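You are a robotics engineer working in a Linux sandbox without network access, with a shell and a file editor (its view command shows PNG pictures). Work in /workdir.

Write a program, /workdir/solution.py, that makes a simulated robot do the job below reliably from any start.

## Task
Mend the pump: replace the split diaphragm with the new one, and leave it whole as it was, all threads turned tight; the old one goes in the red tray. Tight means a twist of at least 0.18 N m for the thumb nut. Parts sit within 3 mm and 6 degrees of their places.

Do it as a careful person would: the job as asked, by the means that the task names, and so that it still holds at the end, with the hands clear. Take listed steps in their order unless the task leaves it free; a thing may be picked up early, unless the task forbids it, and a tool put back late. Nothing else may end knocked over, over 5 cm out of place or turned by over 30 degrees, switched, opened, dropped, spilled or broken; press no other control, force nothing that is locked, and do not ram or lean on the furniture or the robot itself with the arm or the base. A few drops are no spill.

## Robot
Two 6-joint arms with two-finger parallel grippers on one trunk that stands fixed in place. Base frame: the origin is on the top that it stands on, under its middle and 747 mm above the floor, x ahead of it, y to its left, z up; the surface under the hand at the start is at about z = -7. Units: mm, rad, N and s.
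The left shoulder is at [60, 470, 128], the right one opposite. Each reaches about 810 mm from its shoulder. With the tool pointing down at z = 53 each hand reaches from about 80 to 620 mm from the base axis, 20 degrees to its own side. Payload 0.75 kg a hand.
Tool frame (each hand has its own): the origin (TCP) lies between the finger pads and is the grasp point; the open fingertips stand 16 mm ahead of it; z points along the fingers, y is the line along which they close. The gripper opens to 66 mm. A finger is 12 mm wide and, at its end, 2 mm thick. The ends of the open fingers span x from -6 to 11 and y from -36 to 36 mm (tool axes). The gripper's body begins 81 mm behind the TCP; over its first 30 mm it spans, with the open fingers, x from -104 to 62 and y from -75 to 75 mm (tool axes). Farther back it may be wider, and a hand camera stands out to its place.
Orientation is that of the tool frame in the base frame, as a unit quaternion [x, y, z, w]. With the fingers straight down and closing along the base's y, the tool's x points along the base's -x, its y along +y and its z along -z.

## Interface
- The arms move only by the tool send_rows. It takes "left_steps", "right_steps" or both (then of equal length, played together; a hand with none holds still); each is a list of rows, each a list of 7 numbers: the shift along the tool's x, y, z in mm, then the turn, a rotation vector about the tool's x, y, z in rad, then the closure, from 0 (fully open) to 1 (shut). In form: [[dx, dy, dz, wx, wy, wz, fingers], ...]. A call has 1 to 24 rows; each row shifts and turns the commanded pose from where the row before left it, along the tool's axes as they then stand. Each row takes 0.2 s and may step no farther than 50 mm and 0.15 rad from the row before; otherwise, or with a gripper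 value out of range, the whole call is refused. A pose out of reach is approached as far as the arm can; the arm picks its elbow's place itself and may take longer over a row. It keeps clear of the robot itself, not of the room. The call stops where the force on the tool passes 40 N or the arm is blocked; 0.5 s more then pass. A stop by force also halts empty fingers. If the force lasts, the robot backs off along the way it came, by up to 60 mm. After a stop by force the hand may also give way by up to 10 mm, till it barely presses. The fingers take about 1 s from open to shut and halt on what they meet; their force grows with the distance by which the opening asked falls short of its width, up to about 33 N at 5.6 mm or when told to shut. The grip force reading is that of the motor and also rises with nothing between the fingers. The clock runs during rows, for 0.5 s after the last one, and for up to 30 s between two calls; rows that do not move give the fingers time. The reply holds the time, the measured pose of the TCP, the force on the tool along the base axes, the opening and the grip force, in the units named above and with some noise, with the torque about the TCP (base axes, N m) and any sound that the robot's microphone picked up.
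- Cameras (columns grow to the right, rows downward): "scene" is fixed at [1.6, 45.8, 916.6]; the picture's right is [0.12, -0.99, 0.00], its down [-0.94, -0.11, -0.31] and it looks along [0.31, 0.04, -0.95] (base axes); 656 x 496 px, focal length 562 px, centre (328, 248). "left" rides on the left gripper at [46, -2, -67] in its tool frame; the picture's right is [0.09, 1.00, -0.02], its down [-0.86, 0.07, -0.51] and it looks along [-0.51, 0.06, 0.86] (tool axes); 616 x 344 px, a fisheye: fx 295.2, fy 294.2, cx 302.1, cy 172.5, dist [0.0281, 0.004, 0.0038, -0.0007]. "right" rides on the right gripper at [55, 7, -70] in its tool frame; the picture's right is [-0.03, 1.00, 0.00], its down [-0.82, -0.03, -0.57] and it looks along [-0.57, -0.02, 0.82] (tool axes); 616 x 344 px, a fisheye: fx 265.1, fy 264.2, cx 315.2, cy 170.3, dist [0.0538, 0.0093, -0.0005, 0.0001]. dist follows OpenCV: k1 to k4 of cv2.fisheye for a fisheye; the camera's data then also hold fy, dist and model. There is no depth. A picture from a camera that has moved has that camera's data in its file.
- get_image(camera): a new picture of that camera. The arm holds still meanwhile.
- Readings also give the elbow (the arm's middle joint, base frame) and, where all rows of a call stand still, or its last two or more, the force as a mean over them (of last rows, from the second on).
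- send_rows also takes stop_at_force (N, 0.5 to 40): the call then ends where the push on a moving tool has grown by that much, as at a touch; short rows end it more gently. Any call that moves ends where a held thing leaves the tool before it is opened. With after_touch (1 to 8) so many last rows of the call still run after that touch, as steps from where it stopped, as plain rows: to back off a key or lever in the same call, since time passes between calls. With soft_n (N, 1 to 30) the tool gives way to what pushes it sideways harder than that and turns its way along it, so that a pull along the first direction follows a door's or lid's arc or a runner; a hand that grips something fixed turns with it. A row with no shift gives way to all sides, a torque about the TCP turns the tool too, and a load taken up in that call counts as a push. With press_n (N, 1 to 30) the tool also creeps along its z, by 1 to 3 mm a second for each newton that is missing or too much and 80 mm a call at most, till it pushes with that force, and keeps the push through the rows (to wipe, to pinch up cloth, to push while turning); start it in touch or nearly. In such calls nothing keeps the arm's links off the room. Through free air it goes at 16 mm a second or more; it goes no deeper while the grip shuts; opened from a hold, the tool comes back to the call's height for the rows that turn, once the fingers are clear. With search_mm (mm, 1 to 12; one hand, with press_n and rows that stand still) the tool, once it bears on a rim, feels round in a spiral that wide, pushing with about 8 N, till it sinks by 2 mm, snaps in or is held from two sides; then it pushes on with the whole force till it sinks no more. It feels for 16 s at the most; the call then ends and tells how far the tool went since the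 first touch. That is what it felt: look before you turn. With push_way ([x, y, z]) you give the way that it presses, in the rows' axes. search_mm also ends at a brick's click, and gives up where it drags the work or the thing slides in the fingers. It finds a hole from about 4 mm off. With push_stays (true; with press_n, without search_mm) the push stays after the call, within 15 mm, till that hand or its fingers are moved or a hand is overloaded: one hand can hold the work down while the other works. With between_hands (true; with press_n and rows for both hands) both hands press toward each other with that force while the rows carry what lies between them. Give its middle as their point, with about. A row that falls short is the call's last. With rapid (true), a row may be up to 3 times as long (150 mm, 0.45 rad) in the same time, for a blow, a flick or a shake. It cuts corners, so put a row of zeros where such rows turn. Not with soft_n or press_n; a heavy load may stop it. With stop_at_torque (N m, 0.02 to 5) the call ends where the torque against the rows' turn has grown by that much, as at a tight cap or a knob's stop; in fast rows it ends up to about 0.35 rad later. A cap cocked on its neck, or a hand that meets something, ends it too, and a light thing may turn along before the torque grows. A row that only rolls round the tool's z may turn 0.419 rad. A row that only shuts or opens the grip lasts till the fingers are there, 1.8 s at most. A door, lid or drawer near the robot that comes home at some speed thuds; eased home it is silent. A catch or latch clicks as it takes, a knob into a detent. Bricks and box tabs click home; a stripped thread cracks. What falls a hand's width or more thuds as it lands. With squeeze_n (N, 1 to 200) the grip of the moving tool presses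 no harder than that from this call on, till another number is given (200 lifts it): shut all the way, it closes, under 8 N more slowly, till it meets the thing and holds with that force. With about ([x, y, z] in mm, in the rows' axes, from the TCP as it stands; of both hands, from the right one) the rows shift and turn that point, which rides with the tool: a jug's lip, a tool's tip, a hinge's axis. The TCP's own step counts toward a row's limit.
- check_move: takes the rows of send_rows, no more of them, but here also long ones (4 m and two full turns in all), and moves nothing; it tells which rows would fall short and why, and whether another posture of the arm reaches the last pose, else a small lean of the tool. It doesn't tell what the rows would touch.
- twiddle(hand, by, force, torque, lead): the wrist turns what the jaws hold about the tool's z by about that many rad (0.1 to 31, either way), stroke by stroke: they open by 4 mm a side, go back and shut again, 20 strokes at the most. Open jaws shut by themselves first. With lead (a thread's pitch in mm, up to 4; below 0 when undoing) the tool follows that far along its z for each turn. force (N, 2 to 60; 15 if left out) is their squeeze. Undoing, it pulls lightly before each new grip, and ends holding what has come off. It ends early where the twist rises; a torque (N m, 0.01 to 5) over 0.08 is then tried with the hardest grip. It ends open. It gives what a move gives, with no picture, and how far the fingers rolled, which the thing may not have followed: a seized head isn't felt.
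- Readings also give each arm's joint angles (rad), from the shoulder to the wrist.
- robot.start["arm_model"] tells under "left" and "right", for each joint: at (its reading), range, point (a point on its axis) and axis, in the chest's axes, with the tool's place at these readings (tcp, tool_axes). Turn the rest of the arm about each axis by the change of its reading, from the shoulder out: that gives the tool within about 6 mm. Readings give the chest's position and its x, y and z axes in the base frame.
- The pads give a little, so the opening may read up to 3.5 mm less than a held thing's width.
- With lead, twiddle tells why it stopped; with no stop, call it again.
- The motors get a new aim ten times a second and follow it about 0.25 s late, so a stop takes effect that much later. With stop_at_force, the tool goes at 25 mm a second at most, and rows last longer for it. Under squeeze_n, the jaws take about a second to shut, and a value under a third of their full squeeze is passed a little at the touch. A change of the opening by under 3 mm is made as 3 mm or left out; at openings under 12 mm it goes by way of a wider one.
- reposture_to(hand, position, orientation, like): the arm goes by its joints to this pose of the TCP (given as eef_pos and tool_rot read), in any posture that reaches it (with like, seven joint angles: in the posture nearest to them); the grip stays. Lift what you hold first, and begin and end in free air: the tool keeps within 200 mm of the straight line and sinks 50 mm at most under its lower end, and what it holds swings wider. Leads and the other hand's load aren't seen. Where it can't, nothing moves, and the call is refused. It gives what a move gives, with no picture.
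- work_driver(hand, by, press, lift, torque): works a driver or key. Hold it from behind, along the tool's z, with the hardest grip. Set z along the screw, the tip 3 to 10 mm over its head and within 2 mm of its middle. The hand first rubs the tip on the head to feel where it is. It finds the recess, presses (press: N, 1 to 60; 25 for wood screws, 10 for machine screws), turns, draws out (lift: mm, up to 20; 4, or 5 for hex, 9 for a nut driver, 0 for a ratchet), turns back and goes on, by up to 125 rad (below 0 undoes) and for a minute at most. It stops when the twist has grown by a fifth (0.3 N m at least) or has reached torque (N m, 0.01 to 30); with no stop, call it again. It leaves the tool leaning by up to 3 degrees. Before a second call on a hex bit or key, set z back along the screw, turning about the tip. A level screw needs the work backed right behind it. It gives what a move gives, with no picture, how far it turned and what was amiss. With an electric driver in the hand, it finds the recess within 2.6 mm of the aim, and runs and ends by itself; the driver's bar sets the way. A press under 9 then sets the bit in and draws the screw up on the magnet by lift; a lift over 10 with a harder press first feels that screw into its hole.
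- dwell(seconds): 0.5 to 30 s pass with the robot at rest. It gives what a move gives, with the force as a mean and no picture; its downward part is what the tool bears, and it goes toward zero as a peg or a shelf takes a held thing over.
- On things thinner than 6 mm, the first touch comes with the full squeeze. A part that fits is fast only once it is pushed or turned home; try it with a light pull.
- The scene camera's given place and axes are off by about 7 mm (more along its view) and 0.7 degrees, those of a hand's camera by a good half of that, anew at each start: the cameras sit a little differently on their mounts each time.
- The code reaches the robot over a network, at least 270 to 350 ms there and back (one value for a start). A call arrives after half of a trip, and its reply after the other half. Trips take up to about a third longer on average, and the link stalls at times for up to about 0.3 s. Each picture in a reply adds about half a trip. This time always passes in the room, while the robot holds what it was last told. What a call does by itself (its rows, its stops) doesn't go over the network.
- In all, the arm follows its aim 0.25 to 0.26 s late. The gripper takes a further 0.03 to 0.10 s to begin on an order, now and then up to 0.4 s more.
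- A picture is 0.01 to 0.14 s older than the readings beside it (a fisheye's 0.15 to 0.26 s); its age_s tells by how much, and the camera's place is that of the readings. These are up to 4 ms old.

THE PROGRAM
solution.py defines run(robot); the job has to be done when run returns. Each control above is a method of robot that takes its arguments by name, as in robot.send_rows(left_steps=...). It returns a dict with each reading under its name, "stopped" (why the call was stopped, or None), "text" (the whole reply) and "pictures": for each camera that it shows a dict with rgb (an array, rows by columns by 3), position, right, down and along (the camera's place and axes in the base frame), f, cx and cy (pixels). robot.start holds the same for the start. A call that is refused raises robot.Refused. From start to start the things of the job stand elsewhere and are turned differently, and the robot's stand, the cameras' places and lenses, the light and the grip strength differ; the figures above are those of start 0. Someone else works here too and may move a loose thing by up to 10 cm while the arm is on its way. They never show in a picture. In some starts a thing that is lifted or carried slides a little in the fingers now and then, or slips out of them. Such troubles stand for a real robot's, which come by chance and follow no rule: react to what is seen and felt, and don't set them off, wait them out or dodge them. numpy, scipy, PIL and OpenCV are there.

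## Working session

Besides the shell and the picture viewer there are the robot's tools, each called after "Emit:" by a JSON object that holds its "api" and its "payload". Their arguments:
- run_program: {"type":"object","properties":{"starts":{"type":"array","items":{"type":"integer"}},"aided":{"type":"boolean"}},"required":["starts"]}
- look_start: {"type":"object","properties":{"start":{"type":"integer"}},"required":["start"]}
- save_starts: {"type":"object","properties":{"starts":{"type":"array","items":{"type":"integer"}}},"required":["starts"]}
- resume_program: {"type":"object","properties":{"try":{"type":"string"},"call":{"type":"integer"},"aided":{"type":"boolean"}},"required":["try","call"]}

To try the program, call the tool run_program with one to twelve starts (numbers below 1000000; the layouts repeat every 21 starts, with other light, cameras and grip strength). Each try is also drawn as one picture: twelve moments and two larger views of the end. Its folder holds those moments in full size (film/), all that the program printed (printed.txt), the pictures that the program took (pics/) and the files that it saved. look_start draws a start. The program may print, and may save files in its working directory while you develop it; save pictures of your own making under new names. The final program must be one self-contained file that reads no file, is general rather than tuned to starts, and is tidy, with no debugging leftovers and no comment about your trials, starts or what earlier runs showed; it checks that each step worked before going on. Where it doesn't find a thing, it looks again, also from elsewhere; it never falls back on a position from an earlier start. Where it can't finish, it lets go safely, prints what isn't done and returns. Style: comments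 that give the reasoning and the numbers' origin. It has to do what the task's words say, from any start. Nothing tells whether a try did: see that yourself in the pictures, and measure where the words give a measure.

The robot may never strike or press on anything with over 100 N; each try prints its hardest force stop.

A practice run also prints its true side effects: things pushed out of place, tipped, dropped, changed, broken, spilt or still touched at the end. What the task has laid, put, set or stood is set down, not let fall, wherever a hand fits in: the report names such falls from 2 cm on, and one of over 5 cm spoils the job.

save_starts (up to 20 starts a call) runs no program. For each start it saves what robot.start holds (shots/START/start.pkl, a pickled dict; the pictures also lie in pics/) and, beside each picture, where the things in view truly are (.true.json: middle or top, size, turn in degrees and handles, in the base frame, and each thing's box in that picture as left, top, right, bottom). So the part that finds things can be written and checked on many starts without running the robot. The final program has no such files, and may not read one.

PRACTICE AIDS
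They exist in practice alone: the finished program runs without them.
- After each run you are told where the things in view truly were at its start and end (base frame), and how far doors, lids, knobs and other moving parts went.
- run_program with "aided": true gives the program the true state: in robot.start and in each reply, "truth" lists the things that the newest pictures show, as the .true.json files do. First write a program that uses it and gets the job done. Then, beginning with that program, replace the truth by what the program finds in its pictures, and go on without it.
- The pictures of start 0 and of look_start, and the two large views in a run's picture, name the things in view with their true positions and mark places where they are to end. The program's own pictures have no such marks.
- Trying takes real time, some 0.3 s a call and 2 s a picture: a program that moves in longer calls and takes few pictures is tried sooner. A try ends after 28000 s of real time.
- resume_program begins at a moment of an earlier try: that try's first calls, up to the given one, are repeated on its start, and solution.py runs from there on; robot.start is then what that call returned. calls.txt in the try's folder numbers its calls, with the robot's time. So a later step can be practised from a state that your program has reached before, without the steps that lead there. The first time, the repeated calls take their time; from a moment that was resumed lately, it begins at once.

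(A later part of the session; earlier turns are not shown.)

```bash
cd /workdir && cat src/30_parts.py src/50_arm.py
```

```text
# ---------------------------------------------------------------- the things, in mm at size 1
# Measured from hand-camera pictures. The pump's x runs from its nozzle to its coil.

STUD_X, STUD_TOP, DECK, ROOF = 68.0, 72.0, 12.0, 61.0
FEET = np.array([61.0, 22.0])      # how far out they stand
PITCH, THREAD = 1.0, 6.2           # of the studs: rise per turn, and the length that a nut engages
STUDS = {"near nut": -STUD_X, "far nut": STUD_X}

COVER = Shape([box(-80, 80, -28.6, 28.6, 0, 49, "cover"), box(-75.5, 75.5, -29, 29, 5.5, 42.5, "wood")]
              + [disc(x, 0, 3.7, 48.9, 49.05, "black") for x in STUDS.values()]
              + [box(x - 1.25, x + 1.25, -18, 18, 49, 49.4, "vent") for x in range(-36, 37, 8)], 3.0)
NUT = Shape([disc(0, 0, 12.55, 3, 13, "brass"), disc(0, 0, 7.5, 0, 3, "brass"),
             disc(0, 0, 3.3, 12.9, 13.05, "hole"), disc(0, 0, 3.3, -0.06, -0.05, "hole")])
CHASSIS = Shape([box(37.7, 60.1, -9.3, 9.3, DECK, 48.9, "copper"), box(40, 57.7, -19.85, 19.85, DECK, 46, "iron"),
                 box(-24.9, 6.6, -15.75, 15.75, DECK, 22, "blue"), disc(-9, 0, 11, 22, 27.8, "blue"),
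                 disc(-13.5, 0, 3, 27.7, 28, "white"), disc(-4.5, 0, 3, 27.7, 28, "white"),
                 box(-79, 79, -29, 29, 4, DECK, "cream"), box(-92, -79, -3, 3, 5, 11, "blue", False),
                 disc(-45, 0, 6.4, DECK, 34, "cream"), disc(-45, 0, 3.0, 34, 52.4, "steel")]
                + [disc(x, 0, 4.5, DECK, 56.1, "cream") for x in STUDS.values()]
                + [disc(x, 0, 2.7, 56.1, 71, "steel") for x in STUDS.values()], 2.5)
KEEPER = Shape([disc(0, 0, 8, 0, 13.5, "red")])
LEVER = Shape([box(29, 41.9, -7.9, 7.9, 0, 13.7, "cover"), box(-44.5, 29, -7.9, 7.9, 0, 8, "white"),
               disc(0, 0, 3.9, 7.9, 8.05, "hole"), disc(-36, 0, 3.9, 7.9, 8.05, "hole")])
NEW = Shape([disc(0, 0, 14.4, 0, 10.4, "rubber"), disc(0, 0, 2.9, 10.4, 22, "rubber")])
OLD = Shape([disc(0, 0, 14.4, 0, 10.4, "worn"), disc(0, 0, 2.9, 10.4, 22, "worn"), disc(0, 0, 11, -0.06, -0.05, "cover")])
TRAY = Shape([box(-55, 55, -45, 45, 0, 4, "red", False)]
             + [box(x - 3, x + 3, -47, 47, 0, 21, "red") for x in (-54, 54)]
             + [box(-57, 57, y - 3, y + 3, 0, 21, "red") for y in (-44, 44)], 4.0)
# The leaflet is an A3 sheet that leans back at 62 degrees from its foot; here a flight of steps.
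LEAFLET = Shape([box(-215, 215, 0.53 * z, 195, 0, z + 30, "cream") for z in range(0, 270, 30)])
WALL = Shape([box(0, 999, -999, 999, 0, 1999, "iron")])
# The robot's pole, which leans back, and each arm's base plate and shoulder, in the base frame.
STAND = Shape([disc(0, 0, 52, 0, 60, "iron"), disc(0, 0, 38, 0, 115, "iron")]
              + [disc(15 - 0.3 * z, 0, 32, z, z + 100, "iron") for z in range(100, 600, 100)]
              + [solid for y in (-470, 470) for solid in (box(-150, 165, y - 105, y + 105, 0, 15, "iron"),
                                                          disc(60, y, 80, 0, 170, "iron"))])


class Part(NamedTuple):
    shape: Shape
    seat: tuple                    # where its foot sits in the pump
    entry: float                   # the height of its foot when it meets what it goes over
    across: float                  # its width where it is gripped
    tips: float                    # how far above its foot the fingertips are then
    rests: tuple                   # the rolls about its x, in degrees, at which it can lie on a table
    holes: tuple = (0,)            # where along its x it goes over pins; round parts have one

    @property
    def is_round(self):
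        return len(self.holes) == 1


PARTS = {"old diaphragm": Part(OLD, (-9, 0, 22), 28.0, 5.8, 13.0, (0, 90, 135)),      # by the stem,
         "new diaphragm": Part(NEW, (-9, 0, 22), 28.0, 5.8, 13.0, (0, 90, 135)),      # for the cup squashes
         "lever": Part(LEVER, (-9, 0, 34), 52.4, 15.8, 2.0, (0, 90, -90, 180), (-36, 0)),
         "keeper": Part(KEEPER, (-45, 0, 42), 52.4, 16.0, 6.0, (0, 90, 180)),         # well above the lever
         "cover": Part(COVER, (0, 0, DECK), STUD_TOP - 46.2, 58.0, 33.0, (0,), (-STUD_X, STUD_X)),
         "pump": Part(CHASSIS, (0, 0, 0), 0.0, 58.0, 4.0, (0,), (-STUD_X, STUD_X)),
         **{name: Part(NUT, (x, 0, ROOF), STUD_TOP, 25.0, 3.0, (0, 90, 180)) for name, x in STUDS.items()}}
PUSH_FITS = ("keeper", "old diaphragm", "new diaphragm")

# Patches of colour by which each thing is first found.
MARKS = {name: part.shape.solids[[0, 2, 3] if name == "lever" else [0]] for name, part in PARTS.items()}
MARKS.update({"pump": CHASSIS.solids[:3], "tray": [box(-55, 55, -45, 45, 0, 14, "red")],
              "leaflet": [box(x - 40, x + 40, 23, 41, 20, 61, "cover") for x in (-152, 48, 150)]})

# One finger's outline in the tool frame, y counted outward from the gripping face.
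FINGER = np.array([(-19.1, 4.83, -31.8), (-1.6, 0, 16.1), (8.3, 0, 16.1), (8.3, 1.8, 16.1),
                   (15.85, 18.4, -21.8)])
FINGER_ROOT = np.array([(23, 23, -30), (23, 90, -30), (-24, 90, -66), (-26, 6, -60)])
TIP = 16.0
# The hand as balls (x, y, z, radius) in the tool frame, for keeping clear of things.
FINGER_BALLS = np.array([(0.5, 2, 12.5, 3.5), (6, 2, 12.5, 3.5), (-1.5, 4, 4, 4.5), (6.5, 4, 4, 4.5),
                         (-4, 7, -7, 6), (7.5, 7, -7, 6), (-8, 11, -21, 9), (8, 11, -21, 9),
                         (-15, 15, -43, 14), (15, 15, -43, 14)])
BODY_BALLS = np.array([(x, y, -77, 19) for x in (-6, 14) for y in (-62, -38, -13, 13, 38, 62)]
                      + [(-6, 0, -110, 36), (-52, 0, -122, 22), (-73, 0, -115, 30), (-96, 0, -108, 28),
                         (0, 0, -155, 32), (0, 0, -200, 36)])
FOREARM = np.array([(back, 34) for back in range(45, 300, 45)])     # from the wrist back; radius
WRIST = -1 - len(FOREARM)                                           # its place among an arm's balls


# ---------------------------------------------------------------- the arms

JOINTS = [0, 1, 3, 4, 5, 6]        # the third of the seven readings is a fixed joint
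# Half of the band within which friction holds each joint while its aim moves (rad).
STICK = np.array([0.0025, 0.001, 0.007, 0.0025, 0.004, 0.0025])
SHOULDER = np.eye(6)[1]
STIFFNESS = np.array([43, 265, 227, 78, 37, 10.4])      # N m per rad
RUN_UP = np.array([-0.012, -0.02, -0.025, 0, 0, -0.025])   # each about twice that joint's jump
MIDDLING = np.array([0, 0.2, 1.7, 0, 1.27, 0])              # fingers down, 44 cm out
WIDEST = 66.0
EMPTY = 0.5                        # shut fingers read 0; on a squashed rubber stem, about 1.5


def pointing(yaw, lean=0.0):
    """Tool axes for fingers down and the camera looking along yaw; lean swings the tips that way."""
    return rot([0, 0, yaw]) @ rot([0, -lean, 0]) @ np.diag([-1.0, 1.0, -1.0])


def leaning(way, lean, roll):
    """Tool axes with the tips swung toward the heading `way`, then rolled about themselves."""
    return pointing(way, lean) @ rot([0, 0, -roll])


def gaps_between(some, others):
    """The least gap between each of some sets of balls and each of the others."""
    flat = others.reshape(-1, 4)
    return np.array([((cdist(balls[:, :3], flat[:, :3]) - balls[:, 3:]).min(0) - flat[:, 3])
                     .reshape(len(others), -1).min(1) for balls in some])


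class Arm:
    """One arm. Poses are true ones: the readings corrected by the world's calibration."""

    def __init__(self, robot, world, side):
        self.robot, self.world, self.side = robot, world, side
        start, model = robot.start, robot.start["arm_model"][side]
        chest = np.array(start["chest position"])
        self.zero, self.limits = np.array(model["at"])[JOINTS], np.array(model["range"])[JOINTS]
        self.pivots, self.axes = np.array(model["point"])[JOINTS] + chest, unit(np.array(model["axis"])[JOINTS])
        spins = [np.cross(np.eye(3), axis) for axis in self.axes]
        self.twists = np.array([np.pad(np.c_[K, -K @ p], ((0, 1), (0, 0))) for K, p in zip(spins, self.pivots)])
        self.home = frame(Rotation.from_matrix(np.transpose(model["tool_axes"])).as_matrix(),
                          np.array(model["tcp"]) + chest)
        self.rolling = np.eye(6)[5] * np.sign(self.axes[5, 2])
        self.take(start)
        self.stated_mount = inv(self.read) @ Picture(start, side).read
        self.closure, self.heard, self._correction = 0.0, "", (None, None)
        self.forget_aim()
        world.arms[side] = self
        # The readings err by an offset in each joint, larger in the wrist, and a shift of the foot.
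        world.reset(side + " joints", [0.012, 0.012, 0.012, 0.04, 0.04, 0.045, 5, 5, 4])
        world.reset(side + " mount", [4, 4, 5, 0.005, 0.005, 0.005])
        self.shake()

    @property
    def other(self):
        return self.world.arms["right" if self.side == "left" else "left"]

    @property
    def load(self):
        return next(iter(self.world.on(self.side)), None)

    def shake(self):
        """What the calibration leaves unexplained is new after every move."""
        self.world.reset(self.side + " play", [0.25, 0.25, 0.3, 0.002, 0.002, 0.002])

    def take(self, reply):
        side = self.side
        self.read = frame(Rotation.from_quat(reply[side + "_tool_rot"]).as_matrix(), reply[side + "_eef_pos"])
        coarse = np.array(reply[side + "_joint angles"])[JOINTS]
        # The position is read more finely than the joints, so it sharpens their angles.
        T, J = self.chain(coarse)
        self.q = coarse + J[:3].T @ np.linalg.solve(J[:3] @ J[:3].T + 3e3 * np.eye(3), self.read[:3, 3] - T[:3, 3])
        self.width = reply[side + "_grip_width"]
        self.force = np.array(reply[side + "_contact_force"])  #DEV
        self.twist = reply[side + "_wrist_torque"][2]

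    def chain(self, q):
        """The tool's pose and Jacobian at joint angles q, or at each of a stack of them."""
        angle = (q - self.zero)[..., None, None]
        turns = np.eye(4) + np.sin(angle) * self.twists + (1 - np.cos(angle)) * (self.twists @ self.twists)
        for i in range(1, 6):
            turns[..., i, :, :] = turns[..., i - 1, :, :] @ turns[..., i, :, :]
        T = turns[..., 5, :, :] @ self.home
        axes, pivots = (np.einsum("...ijk,ik->...ij", turns[..., :3, :3], v) for v in (self.axes, self.pivots))
        levers = T[..., None, :3, 3] - pivots - turns[..., :3, 3]
        return T, np.concatenate([np.cross(axes, levers), axes], -1).swapaxes(-1, -2)

    def true_chain(self, q):
        errors = self.world[self.side + " joints"]
        T, J = self.chain(q + errors[:6])
        return at(*errors[6:]) @ T, J

    def corrected(self, q, read):
        """Where the tool truly is when the joints read q and the tool's pose reads `read`."""
        key = self.world[self.side + " joints"].tobytes() + q.tobytes()
        if self._correction[0] != key:
            self._correction = key, self.true_chain(q)[0] @ inv(self.chain(q)[0])
        return self._correction[1] @ read @ from_six(self.world[self.side + " play"])

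    @property
    def pose(self):
        return self.corrected(self.q, self.read)

    @property
    def mount(self):
        return self.stated_mount @ from_six(self.world[self.side + " mount"])

    def balls(self, q, width=None):
        """The hand and forearm at a stack of joint readings, as balls in the base frame."""
        T, J = self.true_chain(np.atleast_2d(q))
        finger = FINGER_BALLS + [0, (self.width if width is None else width) / 2, 0, 0]
        hand = np.vstack([finger, finger * [1, -1, 1, 1], [*carry(self.stated_mount, [0, 0, -10]), 15], BODY_BALLS])
        places = carry(T, hand[:, :3])
        to_elbow = J[:, None, 3:, 3] * np.sign(self.axes[3] @ (self.pivots[2] - self.pivots[4]))
        places = np.hstack([places, places[:, -1:] + FOREARM[:, :1] * to_elbow])
        return np.dstack([places, np.broadcast_to(np.r_[hand[:, 3], FOREARM[:, 1]], places.shape[:2])])

    def solve(self, poses, near=None, planning=False):
        """The joint readings at which the tool truly is at each pose, and which are in reach. Plans
        keep some reach to spare, for a closer look will shift them."""
        errors = self.world[self.side + " joints"]
        poses = at(*-errors[6:]) @ np.reshape(poses, (-1, 4, 4))
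        if near is None:                                  # a middling posture, swung round to the pose
            near = np.tile(MIDDLING, (len(poses), 1))
            near[:, 0] = self.bearing(poses[:, :3, 3]) * np.sign(self.axes[0, 2])
            rest = self.chain(near)[0].swapaxes(1, 2)[:, :2, :3] @ poses[:, :3, :2]
            near[:, 5] = np.arctan2(rest[:, 0, 1] - rest[:, 1, 0], rest[:, 0, 0] + rest[:, 1, 1]) * self.rolling[5]
        q = np.atleast_2d(near) + errors[:6]
        for _ in range(14):
            now, J = self.chain(q)
            miss = np.c_[(poses - now)[:, :3, 3], np.cross(now[:, :3, :3], poses[:, :3, :3], axis=1).sum(2) / 2]
            step = np.linalg.solve(J + 1e-9 * np.eye(6), miss[..., None])[..., 0]
            longest = np.abs(step).max(1)
            q = q + step / np.maximum(1, longest / 0.4)[:, None]
            if longest.max() < 1e-4:
                break
        q = wrap(q - errors[:6])
        # A nearly straight elbow or wrist makes the arm hard to aim, so those are kept bent.
        low = np.maximum(self.limits[:, 0], [-np.pi, -np.pi, 0.43, -1.42, 0.18, -np.pi])
        high = np.minimum(self.limits[:, 1], [np.pi, np.pi, np.pi, 1.42, np.pi, np.pi])
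        margin = np.array([0.07, 0.07, 0.12, 0.12, 0.12, 0.25]) if planning else 0.02
        fits = np.all((q > low + margin) & (q < high - margin), 1) & (longest < 1e-3)
        # The robot lets the gripper's rail come no nearer to the shoulder, as check_move tells.
        rail = carry(poses, BODY_BALLS[:12, :3])
        return q, fits & np.all((self.radius(rail) > 131 + 6 * planning) | (rail[..., 2] > 220), 1)

    def joints_for(self, T, near=None):
        q, ok = self.solve(T, near)
        if not ok[0]:
            raise Failed("a pose is out of reach")
        return q[0]

    def bearing(self, point):
        """The heading from the shoulder to a point."""
        return np.arctan2(point[..., 1] - self.pivots[0, 1], point[..., 0] - self.pivots[0, 0])

    def radius(self, point):
        """How far out from the shoulder a point is."""
        return np.linalg.norm(point[..., :2] - self.pivots[0, :2], axis=-1)

    def look(self):
        picture = self.world.photograph(self.robot, self.side)
        self.read = picture.read @ inv(self.stated_mount)
        return picture

    def slack(self, q):
        """Half of the band within which friction holds each joint; the shoulder's grows with reach."""
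        return STICK + 4e-5 * self.radius(self.chain(q)[0][:3, 3]) * SHOULDER

    def lead(self, q, edge):
        """How far the aims must be ahead of q; edge is where in its band each joint is (-1 to 1)."""
        return self.bias + (edge - SHOULDER) * self.slack(q)

    def forget_aim(self):
        """The robot has set the commanded pose to the measured one."""
        self.aim, self.bias, self.pressing = self.q.copy(), 0.01 * SHOULDER, False
        self.edge = SHOULDER - self.bias / self.slack(self.q)

    def send(self, aims, **options):
        """Plays joint aims, one row for each, or more where a row can't be that long."""
        rows, last = [], self.chain(self.aim)[0]
        for aim in aims:
            T = self.chain(aim)[0]
            step = to_six(inv(last) @ T)
            n = int(max(np.linalg.norm(step[:3]) / 49, np.linalg.norm(step[3:]) / 0.148)) + 1
            rows += [np.r_[rot(step[3:] * i / n).T @ step[:3], step[3:]] / n for i in range(n)]
            last = T
        return self.send_rows(rows, aims[-1], **options)

    def send_rows(self, rows, aim, **options):
        """Plays rows. A stop that was not asked for, or the loss of the load, fails the step."""
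        for i in range(0, len(rows), 24):
            steps = {self.side + "_steps": [np.r_[row, self.closure].round(6).tolist() for row in rows[i:i + 24]]}
            if self.other.pressing:                       # rows of zeros keep its push alive
                steps[self.other.side + "_steps"] = [[0.0] * 6 + [self.other.closure]] * len(rows[i:i + 24])
            reply = self.robot.send_rows(**steps, **options)
            self.heard += " ".join(line for line in reply["text"].splitlines() if "heard" in line)
            self.take(reply)
            self.other.take(reply)
            self.shake()
            log("call", self, dict(steps, **options), reply)  #DEV
            if reply["stopped"]:
                break
        self.aim = np.array(aim)
        for arm in (self, self.other):
            if "now the measured one" in reply["text"] or not arm.pressing and (
                    arm is not self or np.abs(arm.aim - arm.q).max() > 0.25):
                arm.forget_aim()
        if self.load and self.closure == 1 and (self.width < EMPTY or "left the tool" in (reply["stopped"] or "")):
            name, T = self.load, self.world.pose(self.load)
            self.world.put(name, "table", at(*T[:2, 3], 0, heading(T)))
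            raise Failed(f"the {name} slipped out of the fingers")
        if reply["stopped"] and not options:
            raise Failed(f"the {self.side} arm has run into something")
        return reply

    def press(self, force):
        """Bears down with the fingertips. The aims are set off joint by joint, by torque over
        stiffness; an aim that merely lay lower would push a leaning hand sideways as hard."""
        T, J = self.chain(self.q)
        lever = J[2] + np.cross(J[3:].T, TIP * T[:3, 2])[:, 2]
        give = -force * lever / 1000 / STIFFNESS
        self.edge = np.clip(give / 0.005, -1, 1)
        aim = self.q + give + self.lead(self.q, self.edge)
        self.pressing = True
        reply = self.send(np.linspace(self.aim, aim, 5)[[1, 2, 3, 4, 4]])
        self.pressing &= force > 0
        return reply

    def play(self, path, learn=0.6):
        """Takes the joints along a path, leading each by its friction, and learns from the miss."""
        aims, first, last, edge = [], self.q, self.q, self.edge
        for q in path:
            edge = np.where(abs(q - last) > 0.0004, np.sign(q - last), edge)
            aims.append(q + self.lead(q, edge))
            last = q
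        # Left at the edge of its band a joint creeps on, so the aims ease off at the end.
        self.edge = np.clip(edge, -0.5, 0.5)
        reply = self.send(aims + [aims[-1], last + self.lead(last, self.edge)])
        if learn:
            stuck = (abs(edge) == 1) & (abs(self.q - first) < 0.3 * abs(last - first))
            self.bias = self.bias + np.clip(learn * (last - self.q), -0.02, 0.02) + 0.001 * stuck * edge
        log("move", self, last)  #DEV
        return reply

    def route(self, poses, step):
        """Joint readings along a way through the poses that swings round the shoulder, close in."""
        path, first = [self.q], self.pose
        for T in poses:
            ends, goal = np.array([first, T])[:, :3, 3], self.joints_for(T)
            n = int(max(np.linalg.norm(ends[1] - ends[0]) / step, np.abs(goal - path[-1])[3:].max() / 0.13)) + 1
            radii = self.radius(ends)
            arc, radius, z = np.linspace(*np.c_[radii * self.bearing(ends), radii, ends[:, 2]], n + 1)[1:].T
            bearing = arc / radius
            between = np.linspace(path[-1], goal, n + 1)[1:]
            stops = self.true_chain(between)[0]
            stops[:, :3, 3] = np.c_[self.pivots[0, :2] + radius[:, None] * np.c_[np.cos(bearing), np.sin(bearing)], z]
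            exact, ok = self.solve(stops, between)
            path += [*np.where((ok & (abs(exact - between)[:, 5] < 1.5))[:, None], exact, between), goal]
            first = T
        return path[1:-1]                                 # each corner is there twice, so it isn't cut

    def move(self, *poses, step=25.0, **options):
        """A move through the poses; the end is right to within a millimetre or two."""
        return self.play(self.route(poses, step), **options)

    def downward(self, q):
        """The turn of the shoulder that lowers the tool by 1 mm."""
        return SHOULDER / -self.chain(q)[1][2, 1]

    def sink(self, depth):
        """Lowers the tool by the shoulder alone, so that no other joint jumps; returns how far it went."""
        height = self.pose[2, 3]
        self.play([self.q + part * depth * self.downward(self.q) for part in (0.3, 0.6, 1)], learn=0)
        return height - self.pose[2, 3]

    def touch_down(self, gap):
        """Sinks until something bears the tool or its load; tells whether that was about `gap` lower."""
        while gap > -10:
            step = self.sink(np.clip(gap + 1, 4.5, 9))
            gap -= step
            if step < 2:
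                return gap < 6
        return False

    def is_at(self, goal, points, side):
        miss = np.subtract(*carry(self.chain(np.array([self.q, goal]))[0], points))
        log("gap", -miss.ravel())  #DEV
        return np.hypot(miss[:, 0], miss[:, 1]).max() < side and abs(miss[:, 2].mean()) < max(side, 1.3)

    def home_in(self, goal, points, side, tries):
        """Brings the joints to goal more finely than nudges can. A joint at rest breaks loose with a
        jump worth 2 mm, so all take the same run-up from above, until its end has been learnt."""
        T, J = self.chain(goal)
        J = J[:3] + np.cross(J[3:].T, T[:3, :3] @ points.mean(0)).T
        away = RUN_UP.copy()
        away[3:5] = np.linalg.solve(J[:2, 3:5], -J[:2] @ away)
        for _ in range(tries):
            self.play([goal + part * away for part in (0.5, 1, 1, 0.65, 0.3, 0)], learn=0.4)
            if self.is_at(goal, points, side):
                break

    def settle(self, T, within):
        """Brings the fingertips to where they would be with the tool at T."""
        goal, tips = self.joints_for(T, self.q), np.array([[0, 0, TIP]])
        if not self.is_at(goal, tips, within):
            self.home_in(goal, tips, within, 3)
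            if not self.is_at(goal, tips, 4.5):           # twice a free joint's jump
                raise Failed(f"something is in the way of the {self.side} hand")

    def roll(self, angle, speed=0.4, **options):
        """Turns the last joint alone; positive is anticlockwise seen from above."""
        n = int(abs(angle) / speed) + 1
        return self.send_rows([[0, 0, 0, 0, 0, -angle / n]] * n, self.aim + angle * self.rolling, **options)

    def open(self, width=WIDEST):
        self.closure = float(np.clip(1 - width / WIDEST, 0, 1))
        return self.send_rows(np.zeros((2, 6)), self.aim)
```

```bash
cd /workdir && cat dev/build.py && cat dev/s.sh dev/l.sh && ls dev
```

```text
import sys,glob,re
src=''.join(open(f).read() for f in sorted(glob.glob('/workdir/src/*.py')))
if len(sys.argv)>1:
    src+='\n'+open('/workdir/dev/hooks.py').read()+''.join(open(f).read() if f.endswith('.py') else f+'\n' for f in sys.argv[1:])
else:
    src=''.join(l for l in src.splitlines(True) if '#DEV' not in l).rstrip()+'\n'
compile(src,'solution.py','exec')
open('/workdir/solution.py','w').write(src)
#!/bin/bash
# summary of a run
for d in /workdir/runs/$1*; do echo "== $d"; grep -E "## |FAILED|# (team|tight|sunk|down)|heard" $d/out.txt | sed -E 's/ F \[.*(\[.heard)/ \1/' | cut -c1-150; done
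#!/bin/bash
# log lines lo..hi of a run
awk -v a=$2 -v b=$3 '$1>=a && $1<=b' /workdir/runs/$1/out.txt | grep -vE "${4:-  miss|# gap|settle}" | sed -E 's/ tilt 0 yaw.*//; s/ tilt 0.0//; s/ s [01]\.[0-9]+//; s/ in table //; s/..stops so far.*//' | cut -c1-165
an1.py
an10.py
an11.py
an12.py
an13.py
an14.py
an15.py
an16.py
an17.py
an18.py
an19.py
an2.py
an20.py
an21.py
an22.py
an3.py
an4.py
an5.py
an6.py
an7.py
an8.py
an9.py
build.py
cam0.py
dry.py
dryall.sh
e1.py
e2.py
e3.py
ed.py
ev.py
exrun.py
exset.pkl
exset.py
fake.py
gaps.py
hooks.py
kin.pkl
kin0.py
l.sh
lay.py
lib.py
lib2.py
mont.py
p_drop.py
p_drop2.py
p_get.py
p_reach.py
p_tight.py
p_tip.py
plot.py
pres.py
ref.pkl
refits.py
s.sh
shares.py
slides.py
surv.py
t.py
t1.py
t2.py
t3.py
t4.py
t5.py
t6.py
tw.py
```

```bash
cd /workdir && cat src/00_head.py src/40_world.py
```

```text
from functools import partial
from typing import NamedTuple

import cv2
import numpy as np
from scipy.spatial.distance import cdist
from scipy.spatial.transform import Rotation

# ---------------------------------------------------------------- what the robot knows

MOVED = 130.0                      # someone may move a thing by 100 mm; the rest is for doubt


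class Failed(Exception):
    """A step can't be done."""


class Thing(NamedTuple):
    shape: Shape
    scaled: bool                   # whether it shares the pump's size
    parent: str
    anchor: np.ndarray


class World:
    """A Kalman filter over the arms' calibration, the parts' size and every thing's pose.

    A thing's pose is parent * anchor * small unknown step; the parent is the table, the pump or
    a hand. Pictures update it through the edges of the shapes.
    """

    def __init__(self):
        self.x, self.doubt, self.where = np.zeros(0), np.zeros((0, 0)), {}
        self.things, self.arms, self.lost = {}, {}, set()
        self.reset("table", [6.0], -5.0)                 # the top's height, known to about 1 cm
        self.reset("size", [0.05], 1.0)                  # all pump parts share one size
        self.scene_error = np.zeros(2)                   # the shift that sets that camera right

    def remember(self):
        return self.x.copy(), self.doubt.copy(), dict(self.things)

    def recall(self, memory):
        self.x, self.doubt, self.things = (item.copy() for item in memory)

    def reset(self, name, sigma, value=0.0):
        if name not in self.where:
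            n = len(sigma)
            self.where[name] = slice(len(self.x), len(self.x) + n)
            self.x, self.doubt = np.pad(self.x, (0, n)), np.pad(self.doubt, (0, n))
        s = self.where[name]
        self.doubt[s], self.doubt[:, s] = 0, 0
        self.x[s], self.doubt[s, s] = value, np.diag(np.square(sigma))

    def __getitem__(self, name):
        return self.x[self.where[name]]

    @property
    def size(self):
        return self["size"][0]

    @property
    def table(self):
        return self["table"][0]

    def loosen(self, name, shift=0.0, lift=0.0, tilt=0.0, turn=0.0, axes=np.eye(3)):
        """Admits that a thing may have moved, along and about its own axes or others given in these."""
        s = self.where[name]
        root = np.kron(np.eye(2), axes) * np.r_[np.broadcast_to(shift, 2), lift, np.broadcast_to(tilt, 2), turn]
        self.doubt[s, s] += root @ root.T

    def add(self, name, shape, parent, anchor, scaled=True, **doubt):
        self.things[name] = Thing(shape, scaled, parent, anchor)
        self.put(name, parent, anchor, **doubt)

    def put(self, name, parent, anchor, **doubt):
        self.things[name] = self.things[name]._replace(parent=parent, anchor=anchor)
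        self.reset(name, np.zeros(6))
        self.loosen(name, **doubt)

    def hand_to(self, name, parent, **doubt):
        """Leaves a thing where it is, but lets it ride with another parent from now on."""
        anchor = inv(self.pose(parent)) @ self.pose(name)
        if parent == "pump":
            anchor[:3, 3] /= self.size
        self.put(name, parent, anchor, **doubt)

    def on(self, parent):
        """All that rides with a parent, directly or not."""
        names = [name for name, thing in self.things.items() if thing.parent == parent]
        return names + [rider for name in names for rider in self.on(name)]

    def scale(self, name):
        return self.size if self.things[name].scaled else 1.0

    def pose(self, name):
        if name == "table":
            return frame(np.eye(3), [0, 0, self.table])
        if name in self.arms:
            return self.arms[name].pose
        thing = self.things[name]
        anchor = thing.anchor
        if thing.parent == "pump":
            anchor = frame(anchor[:3, :3], anchor[:3, 3] * self.size)
        return self.pose(thing.parent) @ anchor @ from_six(self[name])

    def photograph(self, robot, camera):
        picture = Picture(robot.get_image(camera=camera), camera)
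        picture.joints = {side: arm.q for side, arm in self.arms.items()}
        log("picture", picture)  #DEV
        return picture

    def camera(self, picture):
        if picture.name == "scene":
            return at(*self.scene_error) @ picture.read
        arm = self.arms[picture.name]
        return arm.corrected(picture.joints[arm.side], picture.read @ inv(arm.stated_mount)) @ arm.mount

    def in_view(self, picture, name):
        return self.things[name].shape, inv(self.camera(picture)) @ self.pose(name), self.scale(name)

    def _fit(self, picture, get_edges, get_transform, need, rounds):
        """One filter update from edges; kept only if the share `need` of them was found."""
        prior, active = self.x, np.flatnonzero(self.doubt.diagonal() > 0)
        root = np.zeros((len(prior), len(active)))
        root[active] = np.linalg.cholesky(self.doubt[np.ix_(active, active)] + 1e-14 * np.eye(len(active)))
        white, share = None, 0.0
        for _ in range(rounds):
            edges, around, T = get_edges(), self.x, get_transform()
            if edges["known"].sum() < 10:
                share = np.nan
                break
            X, points = carry(T, edges["point"]), np.c_[edges["point"], np.ones(len(edges["uv"]))]
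            lens = np.stack([picture.project(X + step) - edges["uv"] for step in 0.01 * np.eye(3)], -1) * 100
            change = np.zeros((3, 4, len(prior)))
            for i in active:
                self.x = around + 1e-5 * (np.arange(len(prior)) == i)
                change[..., i] = (get_transform() - T)[:3] * 1e5
            flow = lens @ np.einsum("ijk,nj->nik", change @ root, points)
            _, strength, modes = np.linalg.svd(flow.reshape(-1, len(active)), full_matrices=False)
            modes = modes[:7][strength[:7] > 1e-3].T     # a pose and a size: seven ways to move
            flow = flow @ modes
            start = None if white is None else modes.T @ white
            if start is not None:
                edges["uv"] = edges["uv"] - flow @ start
            u, left, _, support = align(picture, edges, flow, start)
            white = modes @ u
            self.x = prior + root @ white
            share = share_found(picture, edges, edges["uv"] + flow @ u)
            picture.fits.pop() if start is not None else 0  #DEV
            picture.fits.append(dict(edges, uv=edges["uv"] + flow @ u, sup=support, u=u))  #DEV
            if np.abs(flow @ (u if start is None else u - start)).max() < 2.5:
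                break
        if not share >= need:
            self.x = prior
        else:
            gain = root @ modes
            self.doubt = self.doubt - gain @ (np.eye(len(u)) - left) @ gain.T
        return share

    def see(self, picture, name, need=0.5):
        """Updates what is known from one thing's edges; returns the share of them found."""
        names = list(self.things)

        def edges():
            scene = [self.in_view(picture, other) for other in names]
            return visible_edges(picture, scene, names.index(name), self.hidden_by_arms(picture))

        def transform():
            _, T, size = self.in_view(picture, name)
            return T * [size, size, size, 1]

        plain = 0.67 if name == "old diaphragm" else 1.0     # it is nearly the table's grey
        share = self._fit(picture, edges, transform, need * plain, 3) / plain
        log("see", picture, name, share)  #DEV
        return share

    def see_whole(self, picture, name):
        """As see, but a closed pump is seen by its nuts and then its cover, whose vents look all alike."""
        outside = [part for part in (*STUDS, "cover") if part in self.on(name)]
        shares = np.array([self.see(picture, part, 0.6 if part in STUDS else 0.5) for part in outside or [name]])
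        return 0.0 if np.isnan(shares).all() else np.nanmean(shares)

    def see_fingers(self, picture):
        """Finds the camera's true place on the hand from the outline of the fingers."""
        arm = self.arms[picture.name]
        ends = np.array([(FINGER[k:k + 2] + [0, arm.width / 2, 0]) * [1, side, 1]
                         for side in (-1, 1) for k in (0, 1, 3)])
        ends[:3] = ends[:3, ::-1].copy()                 # so that all normals point outward
        t = np.linspace(0.1, 0.9, 16)[None, :, None]
        points = (ends[:, :1] + t * (ends[:, 1:] - ends[:, :1])).reshape(-1, 3)
        tangents = np.repeat(unit(ends[:, 1] - ends[:, 0]), 16, 0)

        def edges():
            uv, ahead = (picture.project(carry(inv(arm.mount), p)) for p in (points, points + tangents))
            return {"point": points, "uv": uv, "normal": unit((ahead - uv)[:, ::-1] * [1, -1]),
                    "contrast": np.tile([1.0, 0, 0], (len(uv), 1)), "known": np.ones(len(uv), bool),
                    "number": np.arange(len(uv)) // 16}

        share = self._fit(picture, edges, lambda: inv(arm.mount), 0.85, 3)
        log("see", picture, "fingers", share)  #DEV
        return share >= 0.85

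    def hidden_by_arms(self, picture):
        mask = np.zeros(picture.size[::-1], np.uint8)
        if picture.name in self.arms:
            arm = self.arms[picture.name]
            corners = np.vstack([FINGER, FINGER_ROOT]) + [0, arm.width / 2, 0]
            rim = np.vstack([np.linspace(corners[i - 1], c, 8) for i, c in enumerate(corners)])
            for side in (-1, 1):
                uv = picture.project(carry(inv(arm.mount), rim * [1, side, 1]))
                cv2.fillPoly(mask, [np.round(uv).astype(np.int32)], 1)
            mask = cv2.dilate(mask, np.ones((7, 7), np.uint8))
        picture.mask = mask  #DEV
        balls = np.vstack([self.arms[side].balls(q)[0] for side, q in picture.joints.items() if side != picture.name])
        centres = carry(inv(self.camera(picture)), balls[:, :3])

        def hidden(uv, X):
            part = np.clip(X @ centres.T / (X * X).sum(1)[:, None], 0, 1)
            behind_arm = np.linalg.norm(part[..., None] * X[:, None] - centres, axis=2) < balls[:, 3]
            return (sample(mask, uv[None])[0] > 0) | behind_arm.any(1)

        return hidden

    def points(self, name):
        return carry(self.pose(name), PARTS[name].shape.points() * self.size)

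    def distance(self, points, names):
        """How far each point is from the nearest of some things."""
        gaps = np.full(len(points), np.inf)
        for name in names:
            local = carry(inv(self.pose(name)), points) / self.scale(name)
            gaps = np.minimum(gaps, self.things[name].shape.distance(local) * self.scale(name))
        return gaps

    def room(self, balls, ignore=()):
        """The least gap between each set of balls and the table with all that stands on it."""
        flat = balls.reshape(-1, 4)
        gaps = np.minimum(flat[:, 2] - self.table, self.distance(flat[:, :3], set(self.on("table")) - set(ignore)))
        return (gaps - flat[:, 3]).reshape(balls.shape[:2]).min(1)

    def is_overturned(self, name):
        return tilt_of(self.pose(name)) > 0.9

    def handle(self, name):
        """How a part is gripped as it lies now: its width there, and the fingertips' frame in its own."""
        part, side_up = PARTS[name], self.pose(name)[2, 1]
        if "diaphragm" in name and self.is_overturned(name):     # it lies on its stem
            return 28.8 * self.size, at(z=1.2)
        if name == "lever" and abs(side_up) > 0.6:
            return 8.0 * self.size, frame(rot([-np.sign(side_up) * np.pi / 2, 0, 0]), [0, 0, 4]) @ at(z=-1.5)
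        closed = name == "pump" and set(STUDS) <= set(self.on(name))      # then its cover can bear it
        return part.across * self.size, at(z=(part.tips + 33 * closed) * self.size)

    def seat(self, name):
        return self.pose("pump") @ at(*np.multiply(PARTS[name].seat, self.size))

    def in_pump(self, name):
        """Where a part's foot is in the pump, at size 1."""
        return (inv(self.pose("pump")) @ self.pose(name))[:3, 3] / self.size

    def raised(self, name):
        """How far a nut stands above the cover."""
        return self.in_pump(name)[2] - ROOF

    def thread(self, name, raised, lift):
        """Takes a nut to be on its stud, so far raised, give or take lift. Loose, it rides on the thread."""
        self.put(name, "pump", at(STUDS[name], 0, ROOF + np.clip(raised, 0, THREAD + PITCH)), shift=0.3, lift=lift)

    def candidates(self, picture, name, centre, radius, level=0.0, skip=()):
        """Where its colours suggest that a thing lies: on the table or, at some level, on the pump."""
        riders, turns = self.on(name), np.radians(np.arange(-180, 180, 4))
        marks = [] if "cover" in riders else list(MARKS[name])
        for rider in riders:
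            if "cover" not in riders or rider in ("cover", *STUDS):
                x, _, z = PARTS[rider].seat
                marks.append(MARKS[rider][0] + [0, x, 0, 0, 0, z, z, 0, 0])
        if name == "leaflet":                            # it faces the robot
            turns = turns[abs(turns) < 0.7]
        elif name == "tray" or "cover" in [name] + riders:   # these look the same either way round
            turns = turns[abs(turns) < np.pi / 2]
        elif PARTS[name].is_round:
            turns = np.zeros(1)
        # The tray is all one colour and scores 0.7 or more, where an orange cloth stays under 0.4.
        plan = Plan(self, picture, [name] + riders + (["pump"] + self.on("pump") if level else []))
        return plan.search(np.add(marks, [0, 0, 0, 0, 0, level, level, 0, 0]), heading(self.pose(name)) + turns,
                           centre, radius, 0.5 if name == "tray" else 0.2, skip)

    def lay(self, name, T, shift):
        """Takes a thing to lie on the table at T, give or take shift."""
        spare = name == "new diaphragm"                  # it may lie on its board, which is 8 mm thick
        turn = 0 if name in PARTS and PARTS[name].is_round else min(0.07, 0.02 * shift)
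        self.put(name, "table", at(*T[:2, 3], 3 * spare, heading(T)), shift=shift, turn=turn,
                 lift=5 if spare else 0.5 * (name != "pump"))

    def recognise(self, picture, name, near=None, shift=4.0, enough=0.7):
        """Finds a thing that lies on the table: where it was, close by, or where it has been put."""
        before, was = self.remember(), self.pose(name)
        centre = (was if near is None else near)[:2, 3]
        if name == "tray":                               # its colour places it well enough
            # Past a load too little of it may show to find it afresh; then it need only be no less red.
            red, other = Plan(self, picture, [name]).filled(MARKS[name][0], was)
            if self.on(picture.name) and other < max(red / 5, 0.07) and (near is None or red > 0.15):
                return True
            T = next(self.candidates(picture, name, centre, MOVED), None)
            if T is not None:
                self.lay(name, T, shift)
            return T is not None

        def guesses():
            yield from (None, was)
            yield from self.candidates(picture, name, centre, MOVED)

        best, kept = 0.5, before
        for rank, guess in enumerate(guesses()):
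            if guess is not None:
                self.lay(name, guess, shift)
            share = self.see_whole(picture, name) - 0.04 * min(rank, 2)
            if share > best:
                best, kept = share, self.remember()
            self.recall(before)
            if best > enough:
                break
        self.recall(kept)
        return kept is not before

    def resting(self, name, R):
        """A part's pose when it is turned by R and its lowest point is at height 0."""
        return frame(R, [0, 0, -(PARTS[name].shape.points() @ R[2]).min() * self.size])

    def on_pins(self, pictures, name):
        """Whether a part is on its pins in the pump, at whatever height."""
        before, part = self.remember(), PARTS[name]
        best, kept = 0.65, before
        for height in np.linspace(part.seat[2], part.entry, 3):
            self.put(name, "pump", at(*part.seat[:2], height), shift=1, lift=2, tilt=0.05, turn=0.02 * (not part.is_round))
            share = np.mean([np.nan_to_num(self.see(picture, name), nan=0.4) for picture in pictures])
            if share > best:
                best, kept = share, self.remember()
            self.recall(before)
        self.recall(kept)
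        log("on pins", name, best, self.in_pump(name))  #DEV
        if kept is not before and np.hypot(*(self.in_pump(name) - part.seat)[:2]) > 3:
            self.hand_to(name, "table", shift=1, lift=1, tilt=0.05)      # it merely lies there
        return kept is not before

    @property
    def top_of_pump(self):
        return self.size * (ROOF if "cover" in self.on("pump") else DECK)

    def ways_to_lie(self, picture, name, place, propped):
        """Poses of a part, on the table or the pump, that put it where a picture shows its colour."""
        part, mark = PARTS[name], MARKS[name][0]
        pivot = self.size * np.array([mark[1], 0, mark[6] / 2])
        turns = [rot([0, 0, yaw]) @ rot([0, pitch, 0]) @ rot([roll, 0, 0])
                 for roll in np.radians(part.rests + (35, 145) * (propped and part.is_round))
                 for pitch in (0,) + (0.6, -0.6) * (propped and name == "lever")
                 for yaw in ((0, np.pi) if name == "lever" else ALL_ROUND[::2] if roll % np.pi else (0,))]
        for level in (0, self.top_of_pump):
            patch = next(self.candidates(picture, name, place[:2, 3], 20, level), place)
            if not level or self.distance(np.array([[*patch[:2, 3], self.table + 8]]), ["pump"]) < 0:
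                for T in (at(z=level, yaw=heading(patch)) @ self.resting(name, R) for R in turns):
                    yield at(*(carry(patch, pivot) - carry(T, pivot))[:2]) @ T

    def examine(self, pictures, name, place):
        """Tells how a part lies: in one of the ways it can on the flat, or else propped up by something."""
        before = self.remember()
        best, kept = 0.62, before
        for propped in (False, True):
            for T in self.ways_to_lie(pictures[0], name, place, propped):
                on_board = name == "new diaphragm" and tilt_of(T) < 0.1
                self.put(name, "table", T, shift=4, lift=4 if propped or on_board else 0.7,
                         tilt=0.15 if propped else 0.02 * (not on_board), turn=0.2, axes=T[:3, :3].T)
                if self.see(pictures[0], name) > 0.5:        # by itself a picture fits too easily to count
                    share = np.mean([np.nan_to_num(self.see(picture, name), nan=0.4) for picture in pictures[::-1]])
                    share -= 0.08 * propped + 0.03 * (tilt_of(T) > 0.1)      # the plainest is the likeliest
                    if share > best and self.distance(self.points(name), {"pump", "cover", "tray"} - {name}).min() > -2.5:
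                        best, kept = share, self.remember()
                        log("examine", name, tilt_of(T) + 10 * propped, best)  #DEV
                self.recall(before)
            if best > 0.92:
                break
        self.recall(kept)
        if name == "keeper" and kept is not before:       # its outline is the same either way up
            over = frame(rot([np.pi, 0, 0]), [0, 0, MARKS[name][0][6] * self.size])
            if self.hollow(pictures, self.pose(name) @ over) > self.hollow(pictures, self.pose(name)):
                self.put(name, "table", inv(self.pose("table")) @ self.pose(name) @ over, shift=1, lift=1, tilt=0.05)
        return kept is not before

    def hollow(self, pictures, T):
        """How surely there is a hole in a keeper's foot at T: it shows about half as bright as its rim."""
        evidence = 0.0
        for picture in pictures:
            view = inv(self.camera(picture)) @ T
            X = carry(view, [(0, 0, 0), (6, 0, 0), (-6, 0, 0), (0, 6, 0), (0, -6, 0)])
            middle, *rim = np.log(sample(picture.rgb, picture.project(X)[None])[0].mean(1) + DARK)
            evidence += max(unit(X[0]) @ view[:3, 2] - 0.2, 0) * (np.median(rim) - middle - 0.2)
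        log("hollow", evidence)  #DEV
        return evidence
```

```bash
cd /workdir && cat dev/hooks.py
```

```text
# ======== development harness
import pickle, os, sys, time, itertools, json
np.set_printoptions(precision=1, suppress=True, linewidth=220)
MAXFAIL=4; STOP=None; RESUME=None
class Logger:
    def __init__(s,robot,n=0):
        s._r=robot; s.Refused=robot.Refused; s.start=robot.start; s._f=open('log.pkl','wb'); s.n=n; s._put('start',{},robot.start); s.truth=robot.start.get('truth'); s.fails=0; s.clock=0
        global LOG,OUT; LOG=s; OUT=open('out.txt','w',buffering=1); os.makedirs('ov',exist_ok=True); s.pic=None
    def _put(s,n,kw,r):
        r=dict(r,n=s.n); r['pictures']={c:dict(p,rgb=None) for c,p in r.get('pictures',{}).items()}
        pickle.dump((n,kw,r),s._f); s._f.flush()
    def note(s,**kw): pickle.dump(('note',kw,{'pictures':{},'n':s.n}),s._f); s._f.flush()
    def __getattr__(s,n):
        if n.startswith('_'): raise AttributeError(n)
        def f(**kw):
            flush_pic()
            r=getattr(s._r,n)(**kw); s.n+=1; s._put(n,kw,r); s.truth=r.get('truth') or s.truth; s.clock=r.get('clock',s.clock); return r
        return f
def say(*a): print(LOG.n,*a,file=OUT)
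def extra(r):
    return [l for l in r['text'].split('\n') if not l.startswith(('clock','left_','right_','chest','left joints allow','right joints allow','stops so far'))]
def world_state(w):
    return dict(x=w.x.copy(),doubt=w.doubt.copy(),where=dict(w.where),lost=set(w.lost),scene_error=w.scene_error.copy(),things={k:(next((n for n,v in globals().items() if v is t.shape),t.shape.solids),t.scaled,t.parent,t.anchor) for k,t in w.things.items()},
      arms={k:{a:b for a,b in vars(v).items() if a not in('robot','world')} for k,v in w.arms.items()})
def world_from(d,robot=None):
    w=World(); w.x,w.doubt,w.where,w.lost,w.scene_error=d['x'].copy(),d['doubt'].copy(),dict(d['where']),set(d['lost']),d['scene_error'].copy()
    for k,(sh,sc,pa,an) in d['things'].items(): w.things[k]=Thing(globals()[sh] if isinstance(sh,str) else Shape(sh),sc,pa,an)
    if 'wall' not in w.things and 'leaflet' in w.things: w.add('wall',WALL,'table',at(618),scaled=False)
    for k,v in d['arms'].items():
        a=w.arms[k]=Hand.__new__(Hand); vars(a).update(v); a.robot,a.world=robot,w
    return w
def overlay(p,k=2):
    im=cv2.resize((255*(p.rgb[...,::-1]/255)**0.75).astype(np.uint8),None,fx=k,fy=k,interpolation=cv2.INTER_CUBIC)
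    for ed in p.fits:
        for a,s,kn in zip(ed['uv'],ed['sup'],ed['known']): cv2.circle(im,tuple(np.round((a+.5)*k-.5).astype(int)),1,((0,255,0) if kn else (255,255,0)) if s>0.3 else (0,0,255) if kn else (255,0,255),-1)
    return im
def flush_pic():
    p=LOG.pic
    if p is not None:
        cv2.imwrite(f'ov/{p.n:04d}.jpg',overlay(p),[1,88]); LOG.pic=None; LOG.note(after=world_state(WORLD))
KEY={'pump':'air pump','cover':'pump cover','near':'thumb nut','far':'thumb nut','new':'new diaphragm','old':'split diaphragm','tray':'red tray','keeper':'arm keeper','lever':'magnet arm'}
def truth_err(name):
    c=[t for t in (LOG.truth or []) if t['name']==KEY.get(name.split()[0]) and 'centre' in t]
    if not c: return ''
    T=WORLD.pose(name); so=WORLD.things[name].shape.solids; s=WORLD.scale(name)
    m=carry(T,s*np.array([-6 if name=='pump' else ((so[:,1]-so[:,3]).min()+(so[:,1]+so[:,3]).max())/2,0,(so[:,6].max()+(0 if name=='pump' else so[:,5].min()))/2]))
    t=min(c,key=lambda t:np.linalg.norm(m-t['centre'])); return f"| err {m-t['centre']} tilt {t['tilt']} yaw {t['yaw']}"
class Halt(BaseException): pass
def log(kind,*a):
    if kind=='picture': a[0].fits=[]; a[0].n=LOG.n; LOG.pic=a[0]; LOG.note(before=world_state(WORLD))
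    elif kind=='see':
        p,name,share=a; t=''
        if sys._getframe(2).f_code.co_name=='examine':
            del p.fits[:-1]
            if not share>0.7: return
        if name in WORLD.things:
            T=WORLD.pose(name); par=WORLD.things[name].parent; rel=inv(WORLD.pose(par))@T
            t=f"at {T[:3,3]} yaw {np.degrees(heading(T)):.1f} tilt {np.degrees(np.arccos(min(1,T[2,2]))):.1f} in {par} {rel[:3,3]/(WORLD.size if par=='pump' else 1) if par!='table' else ''} s {WORLD.size:.3f} {truth_err(name)}"
        say(f"   see {name} {share:.2f} |u| {np.linalg.norm(p.fits[-1]['u']) if p.fits else 0:.1f}",t)
    elif kind=='call':
        arm,kw,r=a; f=sys._getframe(2); st=[]
        while f and f.f_code.co_name!='attempt': st.append(f.f_code.co_name); f=f.f_back
        say(f"{r['clock']}s {arm.side[0]}",'<'.join([x for x in st if x not in('send','play')][:2]),len(kw[arm.side+'_steps']),arm.pose[:3,3],'F',arm.force,'Mz',arm.twist,'w',arm.width,f'hold {arm.other.force[2]}' if arm.other.pressing else '',r['stopped'] or '',extra(r) or '')
    elif kind=='move':
        arm,q=a; say('      miss',(arm.chain(arm.q)[0]-arm.chain(q)[0])[:3,3],'dq',1000*(arm.q-q),'bias',1000*arm.bias,'q',np.round(arm.q,2).tolist())
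    elif kind=='step':
        job,title=a; i=[t for t,_ in job.steps()].index(title); flush_pic()
        pickle.dump((LOG.n,i,world_state(WORLD),{k:v for k,v in vars(job).items() if k not in('robot','world','hands')}),open(f'ck_{i}.pkl','wb'))
        say('## STEP',i,title,'t',LOG.clock,'cpu %.0f'%time.process_time()); print('step',i,'call',LOG.n,'t',LOG.clock) if 0 else 0
        if STOP==i: raise Halt
    else:
        say('#',kind,*[round(float(x),2) if isinstance(x,(float,np.floating)) else x for x in a])
        if kind=='FAILED':
            print(LOG.n,*a); LOG.fails+=1
            if LOG.fails>=MAXFAIL: raise Halt
def run(robot):
    global WORLD
    if robot.start['clock']>0:
        import glob
        def off(f):
            try: A=pickle.load(open(f,'rb'))[2]['arms']; return round(sum(np.abs(A[s]['read'][:3,3]-robot.start[s+'_eef_pos']).sum() for s in A),1)
            except Exception: return 1e9
        f=min(sorted(glob.glob('/workdir/runs/*/ck_*.pkl'),key=os.path.getmtime)[-1500:],key=off); print('resume',f[14:],off(f))
        n,i,d,v=pickle.load(open(f,'rb')); robot=Logger(robot,n); job=Job.__new__(Job); vars(job).update(v)
        job.robot,job.world=robot,world_from(d,robot); job.hands=list(job.world.arms.values())
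        if job.bare is not None: job.bare=np.pad(job.bare,((len(GROUND)-len(job.bare),0),(0,0)))
    else: job,i=Job(Logger(robot)),0
    WORLD=job.world
    try: job.work(job.steps()[i:])
    except Halt: print('halted')
    finally: flush_pic(); say('## END t',LOG.clock,'cpu %.0f'%time.process_time())
```

```bash
cd /workdir && cp -r src bak/src_064 && python3 dev/build.py "MAXFAIL=14" && wc -l solution.py
```

```text
2358 solution.py
```

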